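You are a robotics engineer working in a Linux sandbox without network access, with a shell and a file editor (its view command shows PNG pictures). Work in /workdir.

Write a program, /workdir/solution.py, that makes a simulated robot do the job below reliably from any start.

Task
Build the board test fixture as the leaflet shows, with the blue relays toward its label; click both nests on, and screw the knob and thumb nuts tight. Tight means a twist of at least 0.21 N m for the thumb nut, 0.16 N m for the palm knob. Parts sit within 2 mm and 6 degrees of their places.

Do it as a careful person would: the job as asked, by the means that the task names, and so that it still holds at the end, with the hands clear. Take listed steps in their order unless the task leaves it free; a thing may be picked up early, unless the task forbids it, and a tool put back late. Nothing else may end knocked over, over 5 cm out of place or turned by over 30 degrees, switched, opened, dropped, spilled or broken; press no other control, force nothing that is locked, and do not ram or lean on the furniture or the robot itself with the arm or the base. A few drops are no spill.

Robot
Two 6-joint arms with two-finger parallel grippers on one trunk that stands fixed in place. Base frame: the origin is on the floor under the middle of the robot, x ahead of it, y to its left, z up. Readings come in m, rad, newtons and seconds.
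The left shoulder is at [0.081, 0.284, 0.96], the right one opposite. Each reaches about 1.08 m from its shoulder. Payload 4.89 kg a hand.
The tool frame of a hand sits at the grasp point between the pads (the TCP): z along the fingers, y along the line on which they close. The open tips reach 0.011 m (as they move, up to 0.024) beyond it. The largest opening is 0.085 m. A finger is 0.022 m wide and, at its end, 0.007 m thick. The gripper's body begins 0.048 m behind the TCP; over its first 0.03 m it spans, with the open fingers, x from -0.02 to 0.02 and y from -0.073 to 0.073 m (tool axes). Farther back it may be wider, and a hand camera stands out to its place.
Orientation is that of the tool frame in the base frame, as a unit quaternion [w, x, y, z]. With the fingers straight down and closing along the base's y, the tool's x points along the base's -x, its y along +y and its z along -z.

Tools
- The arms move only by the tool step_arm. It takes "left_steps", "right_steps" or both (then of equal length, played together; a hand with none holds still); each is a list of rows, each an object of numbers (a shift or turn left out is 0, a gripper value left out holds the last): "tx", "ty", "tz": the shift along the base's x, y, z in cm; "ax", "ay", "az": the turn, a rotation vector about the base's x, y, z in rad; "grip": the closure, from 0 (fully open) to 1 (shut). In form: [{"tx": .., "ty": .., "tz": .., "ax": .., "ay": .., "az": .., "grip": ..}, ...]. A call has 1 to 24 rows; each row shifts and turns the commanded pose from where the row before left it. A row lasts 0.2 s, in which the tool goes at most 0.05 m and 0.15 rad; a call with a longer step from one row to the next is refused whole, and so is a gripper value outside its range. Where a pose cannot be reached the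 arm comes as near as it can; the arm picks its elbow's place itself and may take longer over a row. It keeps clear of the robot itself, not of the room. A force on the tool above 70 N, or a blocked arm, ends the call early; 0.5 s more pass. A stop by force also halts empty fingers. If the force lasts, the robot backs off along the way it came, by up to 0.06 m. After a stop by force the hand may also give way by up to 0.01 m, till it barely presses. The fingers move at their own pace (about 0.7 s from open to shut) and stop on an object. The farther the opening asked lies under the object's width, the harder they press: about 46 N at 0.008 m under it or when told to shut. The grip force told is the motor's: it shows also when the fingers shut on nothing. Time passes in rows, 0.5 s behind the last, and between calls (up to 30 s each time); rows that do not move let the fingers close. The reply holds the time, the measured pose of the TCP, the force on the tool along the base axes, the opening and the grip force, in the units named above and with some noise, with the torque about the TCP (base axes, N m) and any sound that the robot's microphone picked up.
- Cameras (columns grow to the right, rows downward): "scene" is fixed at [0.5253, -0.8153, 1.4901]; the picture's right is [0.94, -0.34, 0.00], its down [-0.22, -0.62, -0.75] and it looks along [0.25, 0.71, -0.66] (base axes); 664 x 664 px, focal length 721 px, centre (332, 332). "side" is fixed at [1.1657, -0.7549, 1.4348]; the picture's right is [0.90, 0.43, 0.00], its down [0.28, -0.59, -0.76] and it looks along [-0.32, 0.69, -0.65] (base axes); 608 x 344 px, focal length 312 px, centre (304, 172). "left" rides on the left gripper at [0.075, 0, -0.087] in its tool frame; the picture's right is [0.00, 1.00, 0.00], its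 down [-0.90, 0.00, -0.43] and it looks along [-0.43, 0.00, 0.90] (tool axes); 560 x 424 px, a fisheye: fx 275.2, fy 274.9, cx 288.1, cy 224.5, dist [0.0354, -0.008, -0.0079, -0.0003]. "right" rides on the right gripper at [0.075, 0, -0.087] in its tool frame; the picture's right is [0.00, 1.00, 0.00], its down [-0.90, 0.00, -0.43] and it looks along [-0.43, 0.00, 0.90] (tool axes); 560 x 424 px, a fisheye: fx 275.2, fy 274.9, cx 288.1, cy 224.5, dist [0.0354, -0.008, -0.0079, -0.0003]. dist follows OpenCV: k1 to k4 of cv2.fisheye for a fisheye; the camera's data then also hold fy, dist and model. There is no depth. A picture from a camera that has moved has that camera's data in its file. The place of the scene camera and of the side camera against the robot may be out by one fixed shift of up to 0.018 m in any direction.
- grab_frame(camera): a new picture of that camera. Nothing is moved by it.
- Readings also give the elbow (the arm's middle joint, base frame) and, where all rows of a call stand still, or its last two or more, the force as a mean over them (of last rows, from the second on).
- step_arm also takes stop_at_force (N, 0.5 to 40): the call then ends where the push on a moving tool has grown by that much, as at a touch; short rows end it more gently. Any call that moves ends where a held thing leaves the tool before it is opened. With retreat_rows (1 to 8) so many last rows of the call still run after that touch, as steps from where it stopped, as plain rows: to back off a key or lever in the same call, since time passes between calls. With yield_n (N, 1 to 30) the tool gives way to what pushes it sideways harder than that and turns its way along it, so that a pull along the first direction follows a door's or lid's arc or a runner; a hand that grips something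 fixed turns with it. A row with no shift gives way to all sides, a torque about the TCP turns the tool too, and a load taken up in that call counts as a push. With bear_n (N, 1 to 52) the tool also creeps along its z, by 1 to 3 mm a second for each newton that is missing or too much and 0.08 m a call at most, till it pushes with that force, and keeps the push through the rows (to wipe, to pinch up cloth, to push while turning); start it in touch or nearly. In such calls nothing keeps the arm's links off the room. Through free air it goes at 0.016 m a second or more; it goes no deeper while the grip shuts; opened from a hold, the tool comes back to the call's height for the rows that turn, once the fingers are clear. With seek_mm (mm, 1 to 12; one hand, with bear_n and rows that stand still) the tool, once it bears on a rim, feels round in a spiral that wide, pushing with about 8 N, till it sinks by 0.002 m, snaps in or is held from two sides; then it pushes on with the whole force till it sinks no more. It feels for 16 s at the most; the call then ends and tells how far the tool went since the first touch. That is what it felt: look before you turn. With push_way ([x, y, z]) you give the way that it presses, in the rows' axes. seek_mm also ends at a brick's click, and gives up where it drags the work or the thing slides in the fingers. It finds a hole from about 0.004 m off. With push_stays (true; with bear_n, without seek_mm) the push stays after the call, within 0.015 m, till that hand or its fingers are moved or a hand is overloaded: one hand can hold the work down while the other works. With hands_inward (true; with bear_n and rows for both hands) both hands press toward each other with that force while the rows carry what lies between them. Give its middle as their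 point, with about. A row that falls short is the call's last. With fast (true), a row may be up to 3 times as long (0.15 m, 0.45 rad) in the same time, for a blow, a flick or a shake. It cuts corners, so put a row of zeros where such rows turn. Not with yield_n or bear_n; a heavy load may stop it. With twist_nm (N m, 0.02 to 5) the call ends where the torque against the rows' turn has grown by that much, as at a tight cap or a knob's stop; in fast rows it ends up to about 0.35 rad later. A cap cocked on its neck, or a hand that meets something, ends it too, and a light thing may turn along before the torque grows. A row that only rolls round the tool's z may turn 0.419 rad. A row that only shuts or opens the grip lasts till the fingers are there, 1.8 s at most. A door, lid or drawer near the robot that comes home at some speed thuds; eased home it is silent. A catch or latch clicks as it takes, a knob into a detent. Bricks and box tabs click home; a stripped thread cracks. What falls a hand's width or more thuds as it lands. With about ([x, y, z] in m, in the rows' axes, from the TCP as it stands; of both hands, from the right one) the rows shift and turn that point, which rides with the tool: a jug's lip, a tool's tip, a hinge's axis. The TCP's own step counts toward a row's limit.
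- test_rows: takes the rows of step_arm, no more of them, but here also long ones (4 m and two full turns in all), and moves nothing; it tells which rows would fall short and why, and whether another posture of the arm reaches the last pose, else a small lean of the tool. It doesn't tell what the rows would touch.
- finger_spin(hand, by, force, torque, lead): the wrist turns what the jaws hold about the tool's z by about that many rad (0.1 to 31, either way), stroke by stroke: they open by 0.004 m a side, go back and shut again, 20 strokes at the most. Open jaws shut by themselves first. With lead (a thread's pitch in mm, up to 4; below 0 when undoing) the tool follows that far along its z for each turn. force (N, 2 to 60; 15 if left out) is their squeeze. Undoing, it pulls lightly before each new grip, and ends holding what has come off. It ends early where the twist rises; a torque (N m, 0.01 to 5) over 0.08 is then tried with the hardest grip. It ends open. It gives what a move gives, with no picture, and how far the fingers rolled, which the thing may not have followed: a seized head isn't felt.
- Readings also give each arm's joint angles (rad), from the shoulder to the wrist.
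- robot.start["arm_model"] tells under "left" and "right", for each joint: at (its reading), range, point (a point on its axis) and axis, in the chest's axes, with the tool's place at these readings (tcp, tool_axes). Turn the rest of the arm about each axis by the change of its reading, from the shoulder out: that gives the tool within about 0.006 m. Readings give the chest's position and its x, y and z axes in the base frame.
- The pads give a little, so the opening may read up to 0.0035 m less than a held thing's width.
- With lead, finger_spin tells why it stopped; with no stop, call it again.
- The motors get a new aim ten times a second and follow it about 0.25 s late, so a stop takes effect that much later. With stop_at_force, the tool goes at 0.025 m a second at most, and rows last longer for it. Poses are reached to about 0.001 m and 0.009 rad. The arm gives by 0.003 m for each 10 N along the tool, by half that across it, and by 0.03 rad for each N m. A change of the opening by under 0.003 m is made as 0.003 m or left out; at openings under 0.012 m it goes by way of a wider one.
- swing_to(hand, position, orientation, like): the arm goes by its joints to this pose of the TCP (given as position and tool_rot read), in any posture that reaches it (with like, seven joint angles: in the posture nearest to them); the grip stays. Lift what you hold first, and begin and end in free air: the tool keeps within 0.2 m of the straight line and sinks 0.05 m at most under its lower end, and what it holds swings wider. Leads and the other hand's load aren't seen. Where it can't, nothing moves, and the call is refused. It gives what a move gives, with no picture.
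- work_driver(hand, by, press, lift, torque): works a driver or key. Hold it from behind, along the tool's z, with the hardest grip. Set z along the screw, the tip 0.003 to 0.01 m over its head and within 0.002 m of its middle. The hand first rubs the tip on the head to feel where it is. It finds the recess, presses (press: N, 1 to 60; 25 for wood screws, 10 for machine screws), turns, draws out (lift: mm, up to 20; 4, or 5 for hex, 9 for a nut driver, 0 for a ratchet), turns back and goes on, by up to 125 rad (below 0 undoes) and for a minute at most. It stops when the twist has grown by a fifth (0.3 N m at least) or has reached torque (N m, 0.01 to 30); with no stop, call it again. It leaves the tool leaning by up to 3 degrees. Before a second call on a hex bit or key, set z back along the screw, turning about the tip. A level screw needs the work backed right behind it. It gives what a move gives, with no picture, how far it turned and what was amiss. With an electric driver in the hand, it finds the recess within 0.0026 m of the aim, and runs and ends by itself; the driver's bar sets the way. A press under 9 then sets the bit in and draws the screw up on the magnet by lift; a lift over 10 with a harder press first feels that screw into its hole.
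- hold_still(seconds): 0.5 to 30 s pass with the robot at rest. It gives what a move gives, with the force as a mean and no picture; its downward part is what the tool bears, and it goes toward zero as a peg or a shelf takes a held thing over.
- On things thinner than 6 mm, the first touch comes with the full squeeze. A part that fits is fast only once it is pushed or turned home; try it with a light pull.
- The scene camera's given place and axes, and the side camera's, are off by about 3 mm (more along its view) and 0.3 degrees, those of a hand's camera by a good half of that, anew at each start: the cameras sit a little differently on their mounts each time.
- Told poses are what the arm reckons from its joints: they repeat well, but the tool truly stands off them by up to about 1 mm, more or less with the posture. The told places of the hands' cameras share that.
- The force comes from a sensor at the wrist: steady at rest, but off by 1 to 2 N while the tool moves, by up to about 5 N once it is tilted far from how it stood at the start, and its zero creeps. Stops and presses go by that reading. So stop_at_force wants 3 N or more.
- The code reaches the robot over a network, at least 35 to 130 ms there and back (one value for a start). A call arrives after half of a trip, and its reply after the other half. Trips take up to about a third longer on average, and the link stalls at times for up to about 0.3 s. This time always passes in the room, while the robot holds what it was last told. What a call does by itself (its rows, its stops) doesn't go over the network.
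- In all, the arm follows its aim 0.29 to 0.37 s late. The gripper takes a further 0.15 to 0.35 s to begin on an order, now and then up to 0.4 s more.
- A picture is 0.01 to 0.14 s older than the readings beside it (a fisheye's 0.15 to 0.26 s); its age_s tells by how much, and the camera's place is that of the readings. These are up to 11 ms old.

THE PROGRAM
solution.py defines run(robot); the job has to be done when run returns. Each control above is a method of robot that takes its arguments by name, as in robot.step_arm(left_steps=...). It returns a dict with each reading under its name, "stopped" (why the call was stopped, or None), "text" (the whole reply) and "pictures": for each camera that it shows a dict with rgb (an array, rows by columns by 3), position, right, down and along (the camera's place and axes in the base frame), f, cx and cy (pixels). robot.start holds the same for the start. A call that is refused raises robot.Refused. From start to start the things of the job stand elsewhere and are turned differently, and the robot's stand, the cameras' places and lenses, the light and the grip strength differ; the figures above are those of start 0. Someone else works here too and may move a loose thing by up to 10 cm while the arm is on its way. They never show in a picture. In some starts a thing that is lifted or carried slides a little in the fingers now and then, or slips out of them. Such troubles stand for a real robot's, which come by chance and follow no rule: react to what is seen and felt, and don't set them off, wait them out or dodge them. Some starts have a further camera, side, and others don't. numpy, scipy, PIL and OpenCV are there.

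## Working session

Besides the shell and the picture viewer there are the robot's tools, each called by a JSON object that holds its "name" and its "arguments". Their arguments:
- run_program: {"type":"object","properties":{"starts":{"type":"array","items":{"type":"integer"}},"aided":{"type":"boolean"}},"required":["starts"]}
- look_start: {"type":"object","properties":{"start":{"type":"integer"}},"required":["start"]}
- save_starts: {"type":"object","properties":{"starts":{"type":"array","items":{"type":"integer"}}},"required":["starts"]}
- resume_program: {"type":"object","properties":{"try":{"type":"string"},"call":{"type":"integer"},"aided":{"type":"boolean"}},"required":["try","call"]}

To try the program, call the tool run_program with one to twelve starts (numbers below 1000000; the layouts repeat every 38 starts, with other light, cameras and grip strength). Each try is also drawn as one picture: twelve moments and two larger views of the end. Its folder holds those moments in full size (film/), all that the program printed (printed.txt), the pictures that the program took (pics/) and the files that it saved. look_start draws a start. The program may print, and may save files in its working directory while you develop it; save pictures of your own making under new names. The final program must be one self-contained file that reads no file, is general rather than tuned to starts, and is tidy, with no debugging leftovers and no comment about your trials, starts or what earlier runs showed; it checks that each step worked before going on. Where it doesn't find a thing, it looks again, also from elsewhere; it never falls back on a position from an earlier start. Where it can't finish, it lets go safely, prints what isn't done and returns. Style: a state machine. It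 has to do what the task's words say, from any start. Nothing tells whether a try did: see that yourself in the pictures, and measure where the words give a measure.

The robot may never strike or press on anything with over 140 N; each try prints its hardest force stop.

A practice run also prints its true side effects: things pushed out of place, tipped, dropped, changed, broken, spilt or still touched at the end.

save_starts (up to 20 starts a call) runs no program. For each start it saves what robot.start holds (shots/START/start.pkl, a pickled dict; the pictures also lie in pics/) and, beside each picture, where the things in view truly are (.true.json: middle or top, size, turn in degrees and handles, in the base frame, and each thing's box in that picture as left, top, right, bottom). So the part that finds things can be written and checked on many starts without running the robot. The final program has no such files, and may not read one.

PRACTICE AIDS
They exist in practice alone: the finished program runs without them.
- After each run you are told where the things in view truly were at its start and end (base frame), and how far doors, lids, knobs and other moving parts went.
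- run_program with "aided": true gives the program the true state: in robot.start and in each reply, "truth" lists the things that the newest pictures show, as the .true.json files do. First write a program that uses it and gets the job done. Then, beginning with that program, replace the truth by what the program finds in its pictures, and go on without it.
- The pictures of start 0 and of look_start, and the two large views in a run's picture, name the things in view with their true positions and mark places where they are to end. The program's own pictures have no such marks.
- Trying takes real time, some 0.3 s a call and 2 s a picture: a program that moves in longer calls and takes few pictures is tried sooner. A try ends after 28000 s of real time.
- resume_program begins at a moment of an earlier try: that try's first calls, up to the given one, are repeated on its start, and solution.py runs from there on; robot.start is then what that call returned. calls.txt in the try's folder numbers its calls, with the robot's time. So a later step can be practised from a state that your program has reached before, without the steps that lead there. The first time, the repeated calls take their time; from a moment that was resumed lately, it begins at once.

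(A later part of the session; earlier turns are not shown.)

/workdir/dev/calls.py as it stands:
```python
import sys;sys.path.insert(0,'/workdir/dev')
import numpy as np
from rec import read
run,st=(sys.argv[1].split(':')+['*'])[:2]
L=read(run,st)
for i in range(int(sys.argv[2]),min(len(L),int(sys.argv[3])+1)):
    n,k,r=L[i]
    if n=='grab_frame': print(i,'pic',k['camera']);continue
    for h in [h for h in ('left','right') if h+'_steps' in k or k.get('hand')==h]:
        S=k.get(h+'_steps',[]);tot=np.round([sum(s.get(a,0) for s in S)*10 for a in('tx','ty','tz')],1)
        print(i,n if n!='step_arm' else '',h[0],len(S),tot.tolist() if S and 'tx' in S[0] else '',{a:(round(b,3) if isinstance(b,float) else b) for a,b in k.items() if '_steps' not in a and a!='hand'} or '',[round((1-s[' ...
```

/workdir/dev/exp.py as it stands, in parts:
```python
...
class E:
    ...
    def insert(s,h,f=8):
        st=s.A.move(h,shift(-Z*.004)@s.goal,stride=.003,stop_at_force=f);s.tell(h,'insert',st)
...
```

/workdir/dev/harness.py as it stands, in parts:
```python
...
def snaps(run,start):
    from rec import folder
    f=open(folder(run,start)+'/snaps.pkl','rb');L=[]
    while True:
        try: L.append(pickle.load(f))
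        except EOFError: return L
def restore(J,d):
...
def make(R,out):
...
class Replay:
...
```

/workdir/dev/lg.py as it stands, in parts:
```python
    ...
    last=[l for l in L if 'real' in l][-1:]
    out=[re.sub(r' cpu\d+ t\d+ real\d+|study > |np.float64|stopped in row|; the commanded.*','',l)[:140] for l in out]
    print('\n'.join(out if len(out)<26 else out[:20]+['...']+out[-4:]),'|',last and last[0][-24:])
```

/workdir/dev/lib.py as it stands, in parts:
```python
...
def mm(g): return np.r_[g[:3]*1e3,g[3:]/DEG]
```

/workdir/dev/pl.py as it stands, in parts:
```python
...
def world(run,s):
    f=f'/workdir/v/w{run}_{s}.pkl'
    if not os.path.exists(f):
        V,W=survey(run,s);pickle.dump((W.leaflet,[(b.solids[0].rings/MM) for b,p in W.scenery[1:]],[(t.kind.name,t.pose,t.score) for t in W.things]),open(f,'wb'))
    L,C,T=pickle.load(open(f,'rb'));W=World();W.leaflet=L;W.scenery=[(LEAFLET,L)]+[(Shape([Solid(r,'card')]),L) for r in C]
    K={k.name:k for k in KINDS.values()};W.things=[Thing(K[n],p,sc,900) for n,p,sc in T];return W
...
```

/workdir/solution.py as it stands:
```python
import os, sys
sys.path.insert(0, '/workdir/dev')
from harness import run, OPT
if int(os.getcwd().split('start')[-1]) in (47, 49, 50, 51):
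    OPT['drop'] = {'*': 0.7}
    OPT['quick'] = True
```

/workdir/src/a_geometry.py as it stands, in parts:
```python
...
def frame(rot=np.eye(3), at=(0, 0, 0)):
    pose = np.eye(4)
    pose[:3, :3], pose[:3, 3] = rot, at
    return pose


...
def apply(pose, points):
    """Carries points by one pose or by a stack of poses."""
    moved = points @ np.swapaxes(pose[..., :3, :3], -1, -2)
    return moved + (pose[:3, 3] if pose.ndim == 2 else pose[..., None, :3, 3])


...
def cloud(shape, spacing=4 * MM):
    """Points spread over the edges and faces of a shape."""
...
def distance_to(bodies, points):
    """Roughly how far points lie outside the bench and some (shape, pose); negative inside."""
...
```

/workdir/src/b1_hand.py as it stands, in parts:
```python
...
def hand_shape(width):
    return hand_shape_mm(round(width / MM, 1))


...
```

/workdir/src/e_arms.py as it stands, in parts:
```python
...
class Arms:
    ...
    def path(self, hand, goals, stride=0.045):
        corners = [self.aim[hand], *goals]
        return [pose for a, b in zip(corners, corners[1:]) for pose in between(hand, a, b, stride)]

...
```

View /workdir/runs/021_start50/film.png

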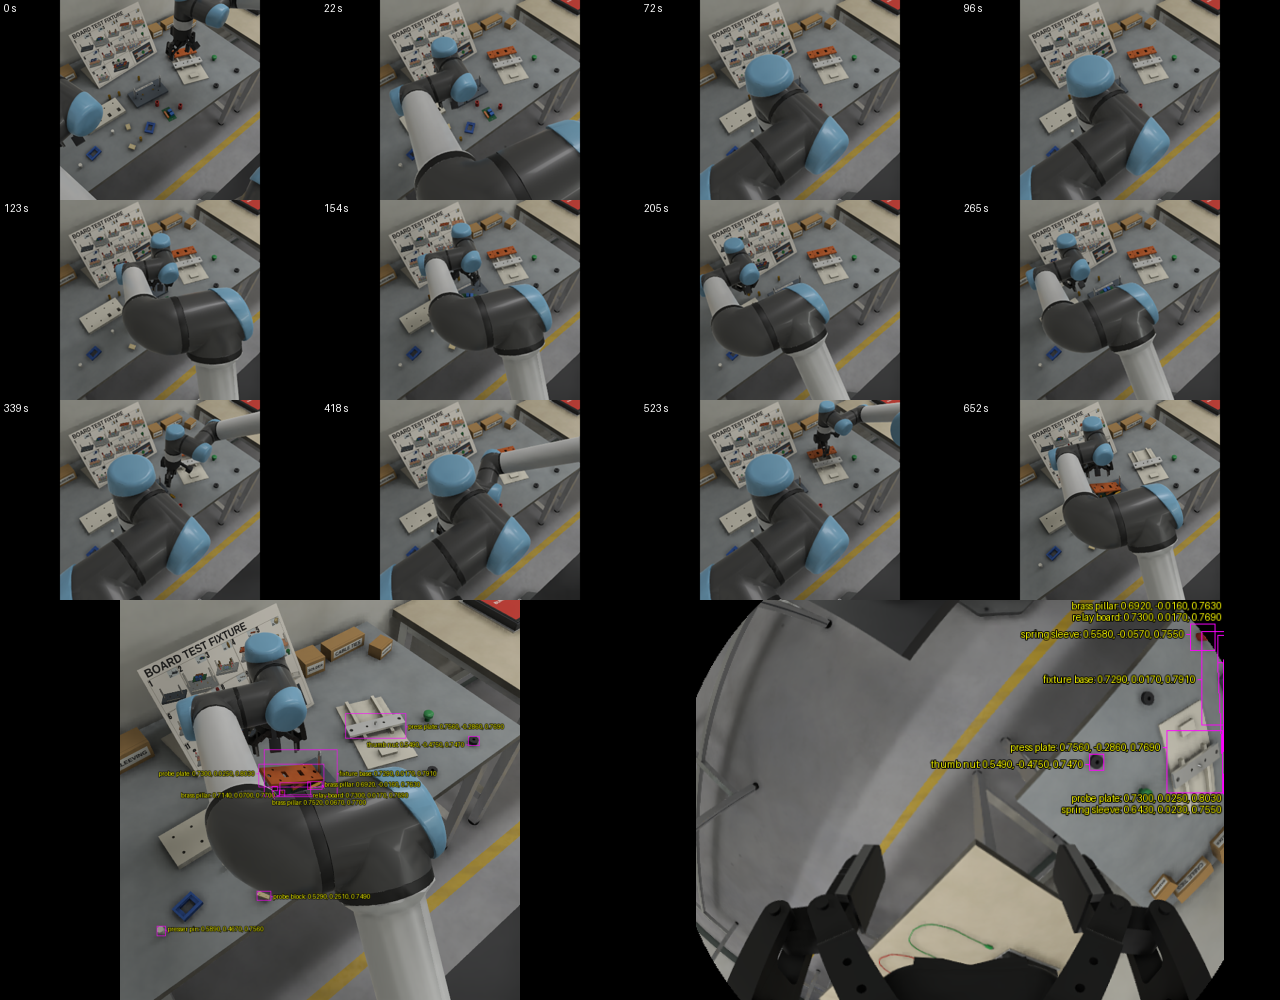

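```bash
cd /workdir && f(){ sed -n "/^\[$2\]/,/^\[$3\]/p" runs/021_start$1/log.txt | grep -v -e '  base' -e 'recover >' -e '  check' -e 'insert > r' -e 'lower True' -e HEARD -e 'slipped' -e 'search >' -e 'hold \[-\?0\.[0-9], -\?0\.[0-9], -\?0\.[0-9]' | sed 's/ cpu.*//; s/study > //; s/np.float64//; s/stopped in row.*//' | cut -c1-110; }; f 51 224 970; python3 dev/calls.py 21:47 876 880 | cut -c1-180;  python3 dev/calls.py 21:49 59 62 | cut -c1-180; python3 dev/calls.py 21:49 92 95 | cut -c1-200;python3 dev/calls.py 21:45 528 533 | cut -c1-200
```

```text
[236] grasp pillar [724.7, 7.3, 744.7] up0.00 s0.85 l c9.0 lean45/45 g6/6
[250]   hold [4.3, -0.1, 3.4, 0.2, 9.8, -0.1] 0.97
[253]   SEEK 12 [0.8, 0.3, 4.3, -0.3, 0.1, -0.0] None
[255]   SEEK 12 [0.1, -0.5, 0.6, -0.2, -0.4, 1.3] None
[266]   RECHECK ((0.82), [11.1, -1.4, -9.1, 45.9, 20.0, -166.4])
[266] check SETBACK the pillar is not in its place 
[271] grasp pillar [693.5, -62.8, 757.8] up0.87 s0.84 r c3.9 lean12/18 g3/6
[277] grasp SETBACK the right hand was held up 
[283] grasp pillar [694.2, -62.2, 758.4] up0.84 s0.82 l c4.2 lean23/10 g3/6
[290] grasp SETBACK the fingers missed the pillar 
[298] grasp pillar [701.4, -56.1, 764.1] up-0.01 s0.85 l c9.7 lean52/39 g3/6
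[304] grasp SETBACK the left hand was held up 
[312] grasp pillar [702.3, -56.1, 763.0] up0.05 s0.84 l c10.6 lean45/48 g3/6
[318] grasp SETBACK the left hand was held up 
[325] grasp pillar [701.9, -56.6, 764.1] up0.05 s0.84 l c11.9 lean52/41 g3/6
[343]   SEEK 12 [-0.6, 0.8, 0.0, -0.4, -0.8, -0.1] None
[354] grasp probe plate [751.8, -310.1, 764.4] up1.00 s0.76 r c0.1 lean0/0 g6/6
[363]   DROP probe plate
[375] grasp probe plate [694.1, -195.2, 755.0] up0.93 s0.71 r c3.6 lean22/0 g6/6
[399] grasp probe block [623.5, 191.0, 748.7] up1.00 s0.98 r c0.5 lean0/0 g6/6
[408]   DROP probe block
[418] grasp probe block [839.4, 72.7, 748.4] up1.00 s0.92 l c0.5 lean0/0 g6/6
[448] grasp probe block [643.1, 57.1, 749.7] up1.00 s0.89 r c0.5 lean0/0 g6/6
[459]   DROP probe block
[471] check probe block [616.1, -74.2, 789.7] up1.00 s0.96 
[478] grasp nest [856.7, 184.3, 746.3] up1.00 s0.90 l c0.1 lean0/1 g6/6
[487]   DROP nest
[495] grasp nest [595.3, 328.2, 746.3] up1.00 s0.87 l c0.4 lean0/0 g6/6
[511] insert > push_home h1.0 clicks0
[512]   bear 18 [0.7, -0.4, 0.7, -0.1, -0.3, 0.2] None
[513]   bear 28 [0.6, -0.2, -0.4, -0.1, -0.4, 0.2] snap
[513] push_home > release h-0.4 clicks1
[529] grasp nest [807.0, 126.5, 746.2] up1.00 s0.90 l c0.1 lean0/0 g6/6
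[538]   DROP nest
[552] grasp nest [735.3, 65.4, 745.9] up1.00 s0.93 r c0.0 lean0/0 g6/6
[568] insert > push_home h0.9 clicks1
[569]   bear 18 [0.9, 0.4, 0.6, -0.1, -0.3, 0.2] None
[570]   bear 28 [1.0, 0.4, 0.4, -0.2, -0.4, 0.2] None
[571]   bear 36 [0.3, 0.4, -0.6, -0.1, -0.4, 0.2] snap
[571] push_home > release h-0.6 clicks2
[580] grasp sleeve [536.8, 173.1, 755.9] up1.00 s1.00 l c0.0 lean0/0 g6/6
[590]   DROP sleeve
[598] grasp sleeve [851.6, -15.5, 749.2] up0.01 s0.94 r c9.4 lean38/52 g6/6
[629] grasp sleeve [576.7, 55.7, 749.2] up0.01 s0.94 r c7.7 lean52/38 g6/6
[638]   DROP sleeve
[653] grasp sleeve [592.1, -14.5, 749.1] up0.01 s0.93 r c26.7 lean52/41 g2/4 RELAY
[667] set_down > choose 
[673] grasp sleeve [592.8, 71.6, 749.4] up0.02 s0.94 l c7.9 lean52/39 g6/6
[698] grasp press plate [661.8, -310.4, 769.9] up1.00 s0.71 r c0.1 lean0/0 g6/6
[724] grasp presser pin [507.0, 463.0, 756.7] up1.00 s0.90 l c4.5 lean30/30 g6/6
[736]   DROP presser pin
[747] grasp presser pin [685.2, 27.9, 757.3] up-1.00 s0.62 l c29.8 lean52/40 g6/6 RELAY
[761] set_down > choose 
[769] grasp presser pin [629.2, 63.6, 746.0] up0.19 s0.87 l c7.8 lean52/27 g6/6
[786]   SEEK 12 [1.9, -1.3, 30.8, 0.2, 0.2, 0.1] None
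[788]   SEEK 12 [3.5, -3.3, 29.9, 0.1, 0.0, -0.6] None
[790]   SEEK 12 [5.7, -5.5, 20.4, 0.2, 0.5, -0.0] None
[790] insert SETBACK the presser pin does not go in 
[799]   SEEK 12 [-1.8, -0.1, 12.6, 0.3, -0.2, -0.0] None
[801]   SEEK 12 [-3.4, 8.5, 9.5, -0.0, -0.3, 0.5] None
[803]   SEEK 12 [-4.5, 10.7, 8.4, 0.2, 0.3, 1.0] None
[803] insert SETBACK the presser pin does not go in 
[809]   lower False [-0.0, 0.3, -9.1, 0.4, -0.0, -0.1]
[811] set_down > choose 
[817] grasp presser pin [618.5, 58.2, 745.5] up0.20 s0.94 r c8.7 lean38/41 g6/6
[833]   SEEK 12 [-0.7, -1.7, 19.6, 0.3, -1.0, -0.1] None
[835]   SEEK 12 [-0.3, -1.9, 11.0, 0.2, -1.1, 0.4] None
[837]   SEEK 12 [0.9, -3.5, 11.0, 0.5, -1.3, -0.2] None
[837] insert SETBACK the presser pin does not go in 
[847]   SEEK 12 [1.1, 1.3, 11.0, -0.1, -0.2, 0.5] None
[849]   SEEK 12 [2.0, 1.5, 10.5, 0.3, -0.4, 1.2] None
[851]   SEEK 12 [2.6, 0.8, 10.4, 0.7, -0.4, 1.1] None
[851] insert SETBACK the presser pin does not go in 
[857]   lower False [-0.6, -0.4, -8.8, -0.0, 0.2, -0.1]
[859] set_down > choose 
[866] grasp presser pin [599.6, 57.3, 747.0] up0.19 s0.92 l c7.5 lean52/27 g6/6
[897] choose presser pin [713.1, -65.4, 825.2] up0.19 s0.54 
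[901] choose presser pin [921.6, -285.8, 776.1] up0.81 s0.51 
[918] choose presser pin [591.7, -86.9, 814.5] up1.00 s0.61 
[970] choose presser pin [924.2, 126.0, 783.5] up-0.98 s0.53 
876  l 12 [-52.9, -42.4, 0.2]   1593.8 [0.6215, -0.0691, 0.834] w 0.0413 0.1 [-0.3, 0.6, 1.6] [-0.15, -0.04, -0.03]  
877  l 4 [-0.3, -0.1, -21.9] {'stop_at_force': 8}  1595.8 [0.6213, -0.0692, 0.8122] w 0.0413 0.0 [-0.4, 0.4, 2.0] [-0.15, -0.04, -0.01]  
878 pic left
879  l 7 [-0.0, -0.8, -35.9] {'stop_at_force': 6}  1598.1 [0.6208, -0.0707, 0.7824] w 0.0413 0.1 [-0.5, -0.2, 1.9] [-0.09, -0.06, 0.0] stopped in row 6 (left hand): the force on th
880  l 4 [0.0, 0.0, 50.7]   1599.7 [0.6207, -0.0705, 0.8334] w 0.0413 0.1 [-0.1, 0.6, 1.3] [-0.13, -0.02, -0.02]  
59  r 5 [0.3, 0.2, -51.7] {'stop_at_force': 8}  144.7 [0.7381, -0.0011, 0.8042] w 0.0851 0.1 [4.1, 0.2, 3.7] [0.04, 0.79, 0.01]  
60 pic right
61  r 7 [-0.0, -0.6, -34.2] {'stop_at_force': 6}  147.7 [0.7382, -0.0024, 0.7701] w 0.0851 0.1 [4.5, 0.3, 2.7] [0.02, 0.72, 0.02]  
62  r 1   [66.0] 149.2 [0.7383, -0.0024, 0.7719] w 0.0664 0.6 [4.4, -0.3, 6.4] [0.15, 0.7, 0.01]  
92  r 7 [-0.2, -0.3, -34.3] {'stop_at_force': 6}  228.9 [0.7504, 0.0059, 0.7692] w 0.0851 0.2 [0.3, 1.6, -0.3] [-0.18, 0.04, 0.1]  
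93  r 1   [66.0] 232.1 [0.7517, 0.0035, 0.7719] w 0.0677 5.1 [1.1, -4.1, 5.7] [-0.07, -0.06, 0.22]  
94  r 1   [75.7] 234.8 [0.7523, 0.0011, 0.7733] w 0.0752 0.0 [-0.3, 1.5, -1.2] [-0.13, 0.06, 0.06]  
95  r 4 [0.0, 0.0, 49.8]   236.5 [0.7505, 0.005, 0.8186] w 0.0752 0.2 [-0.4, 1.6, -1.0] [-0.15, 0.04, 0.07]  
528  l 14 [-1.7, 0.4, 0.5] {'fast': True}  995.5 [0.8174, -0.0155, 0.8554] w 0.0363 0.0 [-0.1, -0.3, -0.8] [0.05, -0.04, 0.02]  
529  l 1   [25.0] 996.8 [0.8157, -0.0173, 0.8555] w 0.026 5.4 [-3.2, -3.9, 0.9] [0.04, 0.02, 0.04]  
530  l 14 [2.0, -0.5, 0.0] {'fast': True, 'twist_nm': 0.25}  1001.2 [0.8194, -0.0164, 0.8556] w 0.0343 1.2 [-0.5, -0.9, 0.0] [0.12, -0.08, 0.02]  
531  l 1   [36.5] 1003.3 [0.8196, -0.0184, 0.8559] w 0.0363 0.0 [-0.4, -0.1, -0.1] [0.01, -0.08, 0.01]  
532  l 14 [-1.9, 0.6, -0.4] {'fast': True}  1006.8 [0.8176, -0.0152, 0.8552] w 0.0363 0.0 [-0.2, -0.6, -0.6] [0.08, -0.04, 0.01]  
533  l 3 [0.0, 0.0, 29.4]   1008.2 [0.8173, -0.0154, 0.8849] w 0.0363 0.1 [0.0, -0.7, 0.3] [0.09, -0.02, 0.01]  
```

```bash
cd /workdir && cat > dev/t1.py <<'E'
import sys;sys.path.insert(0,'/workdir/dev')
from harness import *
def st(run,start,n,state=None):
    d=[d for d in snaps(run,start) if d['n']<=n and state in(None,d['state'])][-1]
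    R=Replay(run,start,9999);J=make(R,sys.stdout);restore(J,d);return J,R
def tool(R,n,h):
    r=R.L[n][2];return frame(Rotation.from_quat(np.roll(r[h+'_tool_rot'],-1)).as_matrix(),r[h+'_position'])
for run,s,n in((21,47,879),(21,47,890),(21,47,173),(21,51,304),(21,51,277)):
    J,R=st(run,s,n,'grasp');p=J.plan;T=tool(R,n,p.hand)
    print(s,n,'off',mm(gap(p.pick,T)),'\n axes y,z',T[:3,1],T[:3,2])
    pts=cloud(hand_shape(p.opening));P=apply(T,pts)
    for t in J.world.things:
        d=distance_to([(t.kind.shape,t.pose)],P);d2=P[:,2]-BENCH
        k=np.argmin(np.where(d<d2-1e-6,d,9))
        if d[k]<min(d2[k]-1e-6,.012): print('  ',t.kind.name,round(d[k]*1e3,1),pts[k]*1e3,P[k]*1e3)
    print('   bench',round((P[:,2].min()-BENCH)*1e3,1))
R=Replay(21,45,9999)
for n in(525,526,527,528,529,530): print(n,R.L[n][2]['left_position'],R.L[n][2]['left_gripper_width'],R.L[n][2]['left_tool_rot'],R.L[n][2]['stopped'])
print(R.L[530][2]['text'][:900]);print(R.L[530][1]['left_steps'][:2])
E
python3 dev/t1.py
```

```text
47 879 off [-0.11 -1.36  5.6  -0.36 -0.43 -0.27] 
 axes y,z [ 0.95 -0.19  0.25] [ 0.3   0.32 -0.9 ]
   base 6.4 [-25.4   2.  -68.9] [ 599.75 -116.53  835.81]
   palm knob 4.4 [ -8.  -20.8  22.1] [606.86 -67.1  754.51]
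   bench 12.9
47 890 off [-0.02 -1.59  7.88 -0.11 -0.28  0.14] 
 axes y,z [ 0.95 -0.2   0.24] [ 0.3   0.32 -0.9 ]
   base 5.9 [-23.9  10.  -65.6] [ 608.62 -116.46  835.18]
   palm knob 1.7 [ -4.8 -18.8  22.6] [609.64 -64.88 755.74]
   bench 13.0
47 173 off [0.33 0.15 2.59 0.04 0.41 0.1 ] 
 axes y,z [-0.67  0.74  0.01] [-0.07 -0.06 -1.  ]
   base 0.2 [ -3.  -10.7  24.1] [ 648.13 -142.76  766.37]
   pillar 2.1 [-9.5 -8.1 22.4] [ 651.33 -136.4   767.48]
   bench 25.9
51 304 off [ 1.22  1.33 14.3   0.07  0.23  0.09] 
 axes y,z [-0.62  0.79  0.  ] [-0.62 -0.49 -0.61]
   base 2.8 [  9.  -15.7  18.6] [710.48 -68.61 790.44]
   pillar 5.8 [-11.   -9.1  20.6] [714.78 -56.77 773.44]
   bench 33.4
51 277 off [-0.02  0.08  4.25 -0.07 -0.04  0.12] 
 axes y,z [-0.21  0.97  0.12] [ 0.14  0.16 -0.98]
   base 0.4 [  3.8 -20.5   6. ] [690.42 -86.95 780.93]
   pillar 1.6 [ 1.6 -9.1 24. ] [692.73 -72.66 765.14]
   bench 23.2
525 [0.8175, -0.0183, 0.8569] 0.026 [0.003, 0.946, -0.324, 0.0] None
526 [0.8193, -0.0181, 0.855] 0.0255 [-0.003, 0.997, 0.082, 0.001] None
527 [0.8194, -0.0183, 0.855] 0.0363 [-0.002, 0.997, 0.082, 0.001] None
528 [0.8174, -0.0155, 0.8554] 0.0363 [-0.002, 0.946, -0.326, -0.004] None
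529 [0.8157, -0.0173, 0.8555] 0.026 [0.0, 0.945, -0.326, -0.005] None
530 [0.8194, -0.0164, 0.8556] 0.0343 [-0.004, 0.997, 0.081, 0.001] None
time: 1001.2
left_position: [0.8194, -0.0164, 0.8556]
left_tool_rot: [-0.004, 0.997, 0.081, 0.001]
left_wrist_force: [-0.5, -0.9, 0.0]
left_wrist_torque: [0.12, -0.08, 0.02]
left_gripper_width: 0.0343
left_grasp_force: 1.2
left_joint angles: [0.37, 1.098, 0.0, 0.614, 1.71, 1.578, -2.609]
left_elbow: [0.41, 0.2771, 1.153]
right_position: [0.3295, -0.6002, 1.1212]
right_tool_rot: [0.001, 0.433, 0.901, 0.0]
right_wrist_force: [-0.3, 0.4, -0.6]
right_wrist_torque: [-0.04, -0.04, 0.0]
right_gripper_width: 0.0396
right_grasp_force: 0.0
right_joint angles: [-1.018, -0.482, 0.0, 1.986, 1.506, 1.569, -0.12]
right_elbow: [-0.037, -0.2491, 1.3371]
left joints allow a turn about the tool's z of: [0.349, -5.585]
chest position: [0.0001, -0.0001, 0.9602]
chest axes: [[1.0, 0.0, 0.0001], [0.0, 1.0, 0.0], [-0.0001, 0.0, 1.0]]
[{'tx': 0.19795362203599565, 'ty': -0.05116613775218021, 'tz': 0.004225516298117515, 'ax': -0.0042876608635746185, 'ay': -0.006587457090467659, 'az': -0.41756459809831736}, {'tx': -0.0005722124761131653, 'ty': -6.355172720538815e-05, 'tz': 7.757541276021129e-07, 'ax': -0.0005960151420587306, 'ay': 0.00023966219586390625, 'az': -0.419999508723501}]
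```

```bash
cd /workdir && python3 dev/calls.py 21:51 733 738 | cut -c1-150; grep -h -A12 'grasp presser pin' runs/021_start4[157]/log.txt | grep -e check -e RECH | cut -c1-80; python3 -c "
import cv2
im=cv2.imread('runs/021_start51/film.png');print(im.shape)
cv2.imwrite('v/a.png',cv2.resize(im[600:],None,fx=1.15,fy=1.15))"; head -c 700 shots/3/pics/000_scene.true.json
```

```text
733  l 16 [117.9, -502.3, 47.1]   1511.4 [0.6248, -0.0472, 0.8951] w 0.0137 39.4 [-0.1, -0.6, 1.1] [0.01, -0.13, 0.0]  
734 pic left
735  l 3 [0.0, 0.0, 10.9]   1513.2 [0.6249, -0.047, 0.9064] w 0.0137 39.0 [0.0, -0.9, 0.8] [0.07, -0.11, -0.04]  
736  l 1 [0.3, -27.1, -0.1]   1514.2 [0.6252, -0.0742, 0.9067] w 0.0137 39.4 [-0.1, -1.0, 0.7] [0.06, -0.12, -0.03]  
737  l 1   [22.0] 1515.5 [0.6252, -0.0741, 0.9065] w 0.0223 0.1 [0.0, -0.5, 0.9] [0.0, -0.12, 0.01]  
738  l 1   [4.0] 1517.1 [0.6252, -0.0741, 0.9065] w 0.0047 0.0 [-0.1, -0.3, 0.9] [-0.02, -0.14, 0.02]  
[383]   check [0.7  0.31]
[406]   check [0.64 0.42]
[381]   check [0.61 0.65]
[411]   RECHECK None
[411]   check [0.75 0.67]
[674]   check [0.57 0.48]
[724]   check [0.69 0.63]
(1000, 1280, 3)
{"time_s": 0.0, "things": [{"name": "fixture base", "centre": [0.564, -0.071, 0.791], "size": [0.19, 0.1, 0.103], "yaw": -55.0, "tilt": 0, "foot_top_z": [0.74, 0.843], "box": [290, 267, 361, 386]}, {"name": "relay board", "centre": [0.55, -0.53, 0.748], "size": [0.076, 0.044, 0.017], "yaw": -58.0, "tilt": 0, "foot_top_z": [0.74, 0.757], "box": [87, 494, 134, 549]}, {"name": "brass pillar", "centre": [0.765, 0.041, 0.76], "size": [0.014, 0.012, 0.04], "yaw": 167.0, "tilt": 0, "foot_top_z": [0.74, 0.78], "box": [454, 349, 464, 364]}, {"name": "brass pillar", "centre": [0.532, 0.256, 0.768], "size": [0.014, 0.012, 0.04], "yaw": -25.0, "tilt": 0,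 "foot_top_z": [0.748, 0.789], "box": [424, 210, 4
```

View /workdir/v/a.png

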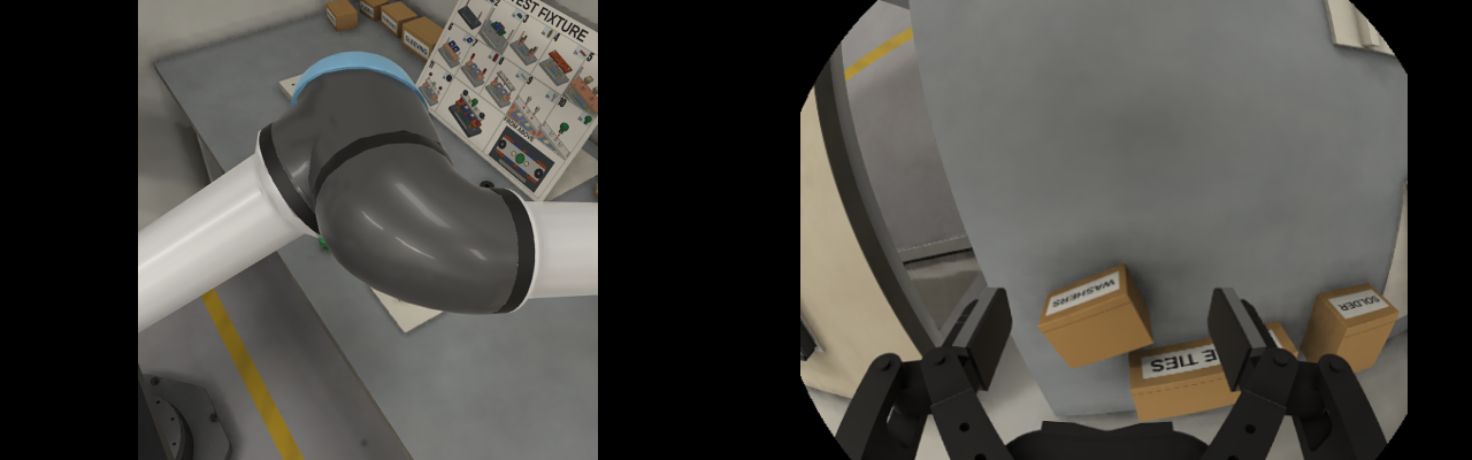

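```bash
cd /workdir && sed -n "/^\[269\]/,/^\[331\]/p" runs/021_start50/log.txt | grep -v -e SEEK -e lower| cut -c1-100; python3 dev/calls.py 21:50 276 279 | cut -c1-130;python3 dev/calls.py 21:50 296 299 | cut -c1-130; cat dev/mc.py; sed -n '/^def first_hits/,$p' src/a_geometry.py; grep -n "^def \|^class \|    def " src/a_geometry.py
```

```text
[269] study > grasp probe plate [840.8, -316.6, 762.7] up1.00 s0.95 r c0.1 lean0/0 g6/6 cpu88 t514 r
[278]   DROP probe plate
[280] carry SETBACK the probe plate slipped out 
[281] recover > choose 
[286] search > choose 
[290] study > grasp probe plate [751.3, -96.9, 757.8] up0.98 s0.54 l c2.5 lean12/2 g6/6 cpu93 t546 r
[302]   hold [0.5, 0.0, -0.3, -0.0, 0.4, 0.1] 0.58
[302]   base [0.8, 0.5, 0.1, -0.0, -0.0, -0.2] [0.72 0.8 ]
[306]   hold [0.0, -0.0, 0.1, 0.0, -0.0, -0.0] 0.59
[306]   base [-0.0, 0.0, 0.0, 0.0, 0.0, -0.0] [0.72 0.8 ]
[313] insert SETBACK the probe plate does not go in 
[315] recover > carry 
[317]   hold [0.0, 0.0, 0.0, 0.0, 0.0, -0.0] 0.35
[317]   base [-0.5, 0.5, 0.2, 0.0, -0.0, -0.1] [0.47 0.54]
[320]   hold [0.0, 0.0, 0.0, 0.0, 0.0, -0.0] 0.36
[320]   base [-0.0, 0.0, 0.1, 0.0, 0.0, 0.0] [0.47 0.54]
[322] insert > release h-0.2 clicks0
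[331]   RECHECK None
276  r 6 [0.0, 0.0, 30.0] {'stop_at_force': 12}  526.5 [0.8402, -0.3158, 0.8045] w 0.0581 39.5 [0.3, -0.6, -1.5] [0.06, 0.04, -0.0
277  r 3 [0.0, 0.0, 14.5]   527.9 [0.84, -0.316, 0.8191] w 0.0581 39.3 [0.2, 0.0, -1.5] [-0.02, 0.01, -0.01]  
278  r 7 [-113.2, 203.5, 60.7]   530.0 [0.727, -0.1128, 0.879] w 0.0581 39.6 [0.1, -0.3, -1.2] [0.0, -0.01, 0.0]  
279  r 1   [66.0] 531.2 [0.7272, -0.1126, 0.8794] w 0.0661 0.0 [0.4, -0.2, -0.2] [-0.01, 0.04, 0.0]  
296 pic left
297  l 7 [0.2, 0.4, -34.6] {'stop_at_force': 6}  566.2 [0.738, -0.1131, 0.7717] w 0.0703 0.1 [0.1, 0.8, 0.9] [-0.14, 0.02, 0.01]  
298  l 1   [48.0] 567.4 [0.7381, -0.1131, 0.7717] w 0.0581 39.5 [0.1, 0.7, 0.7] [-0.12, 0.07, 0.0]  
299  l 6 [0.0, 0.0, 30.0] {'stop_at_force': 12}  569.7 [0.7381, -0.1131, 0.8013] w 0.0581 39.7 [0.3, 0.4, -0.8] [-0.07, 0.09, 0.0]
"""Monte Carlo: can the planner rescue parts lying anyhow on or near the fixture?"""
from pl import *
rng=np.random.default_rng(int(sys.argv[3]) if len(sys.argv)>3 else 0)
def drop(W,k,xy,R0=None):
    S=Space(W);C=cloud(k.shape);com=C.mean(0);C=C-com
    R=Rotation.random(random_state=rng).as_matrix() if k.shape.radius<.06 else (turn(Z*rng.uniform(0,7))@turn(X*rng.uniform(0,1.2)))[:3,:3]
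    P=frame(R if R0 is None else R0,(*xy,0));h=lambda P:S.lift(apply(P,C),0)
    e=h(P)
    for i in range(900):
        s=1 if i<400 else .25
        Q=nudged(P,np.r_[rng.normal(0,.0006*s,2),0,rng.normal(0,.05*s,3)]);f=h(Q)
        if e-.004<f<e: P,e=Q,f
    return raised(P,e)@shift(-com)
W=world(*map(int,sys.argv[1].split(':')));N=int(sys.argv[2])
for k in STEPS:
    while len(W.free_seats(k))>1:
        W.add_to_fixture(k,W.free_seats(k)[0])
    W.things=[t for t in W.things if t.kind is not k];res=[];t0=time.time()
    for n in range(N if k.name.split()[-1] in 'pillar block pin knob nut plate' else 0):
        pose=drop(W,k,apply(W.base.pose,np.r_[rng.uniform(-.11,.11),rng.uniform(-.07,.07),0])[:2])
        part=Thing(k,pose,1,900);W.things.append(part);loc=inverse(W.base.pose)@pose;r=0;ds=''
        while r<7 and not plan_move(W,part,[]):
            p=plan_move(W,part,[],False);r+=1
            if not p:
                t1=time.time();d=plan_drag(W,part,[]);ds+=f' drag {time.time()-t1:.0f}s'
                if not d[0]: r=9;break
                ds+=f' lean{lean(d[1]):.0f} {(d[2]@W.base.pose[:3,:2]*1e3).round()}'
                part.pose=drop(W,k,(apply(part.pose,cloud(k.shape).mean(0))+d[2]*.5)[:2],part.pose[:3,:3]);continue
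            part.pose=p.goal.pose
            if .6<part.pose[2,2]<.9:
                flat=k.shape.corners[:,2].max()<k.shape.radius
                q=aligned(part.pose,Z,Z if flat else unit(part.pose[:3,2]*(1,1,0)));part.pose=raised(q,BENCH-apply(q,k.shape.corners)[:,2].min())
        W.things.remove(part);res.append(r)
        if r>2: print('   ',k.name,r,(apply(loc,k.shape.middle)*1e3).round(),'z',loc[:3,2],ds)
    print(k.name,res,f'{(time.time()-t0)/N:.1f}s',flush=True)
    W.add_to_fixture(k,W.free_seats(k)[0])
def first_hits(bodies, eye, rays):
    """For each ray: distance, paint and index of the first (shape, pose) that it meets."""
    depth = np.full(len(rays), np.inf)
    paint = np.full(len(rays), "", "U8")
    owner = np.full(len(rays), -1)
    for index, (shape, pose) in enumerate(bodies):
        origin, local = apply(inverse(pose), eye), rays @ pose[:3, :3]

        def passing(ball):
            offset = ball.middle - origin
            slack = offset @ offset - ball.radius ** 2
            return np.flatnonzero(local @ offset > (np.sqrt(slack) if slack > 0 else -1))

        for solid in shape.solids if len(passing(shape)) else ():
            near = passing(solid)
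            if len(near):
                run = solid.entry(origin, local[near])
                closer = run < depth[near]
                near = near[closer]
                depth[near], paint[near], owner[near] = run[closer], solid.paint, index
    return depth, paint, owner
19:def unit(v):
23:def frame(rot=np.eye(3), at=(0, 0, 0)):
29:def shift(by):
33:def raised(pose, height):
37:def turn(vector):
41:def inverse(pose):
45:def apply(pose, points):
51:def nudged(pose, step):
56:def gap(a, b):
62:def aligned(pose, own_axis, direction):
70:def grid(*axes):
74:def ramp(value, zero, one):
80:class Solid:
83:    def __init__(self, rings, paint):
94:    def edges(self):
105:    def patches(self):
112:    def contains(self, points):
115:    def entry(self, origins, rays):
125:def rectangle(length, width, z, at=(0, 0)):
130:def circle(diameter, z, at=(0, 0), sides=20):
135:def box(paint, length, width, low, high, at=(0, 0)):
139:def hollow_box(paint, length, width, low, high, hole_length, hole_width):
146:def lathe(paint, profile, at=(0, 0), sides=20):
151:class Shape:
154:    def __init__(self, solids, marks=(), spacing=None, creases=True):
176:    def _seams(self, points, along, face_a, face_b, paint):
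185:def joined(bodies):
192:def cloud(shape, spacing=4 * MM):
204:def distance_to(bodies, points):
214:def first_hits(bodies, eye, rays):
222:        def passing(ball):
```

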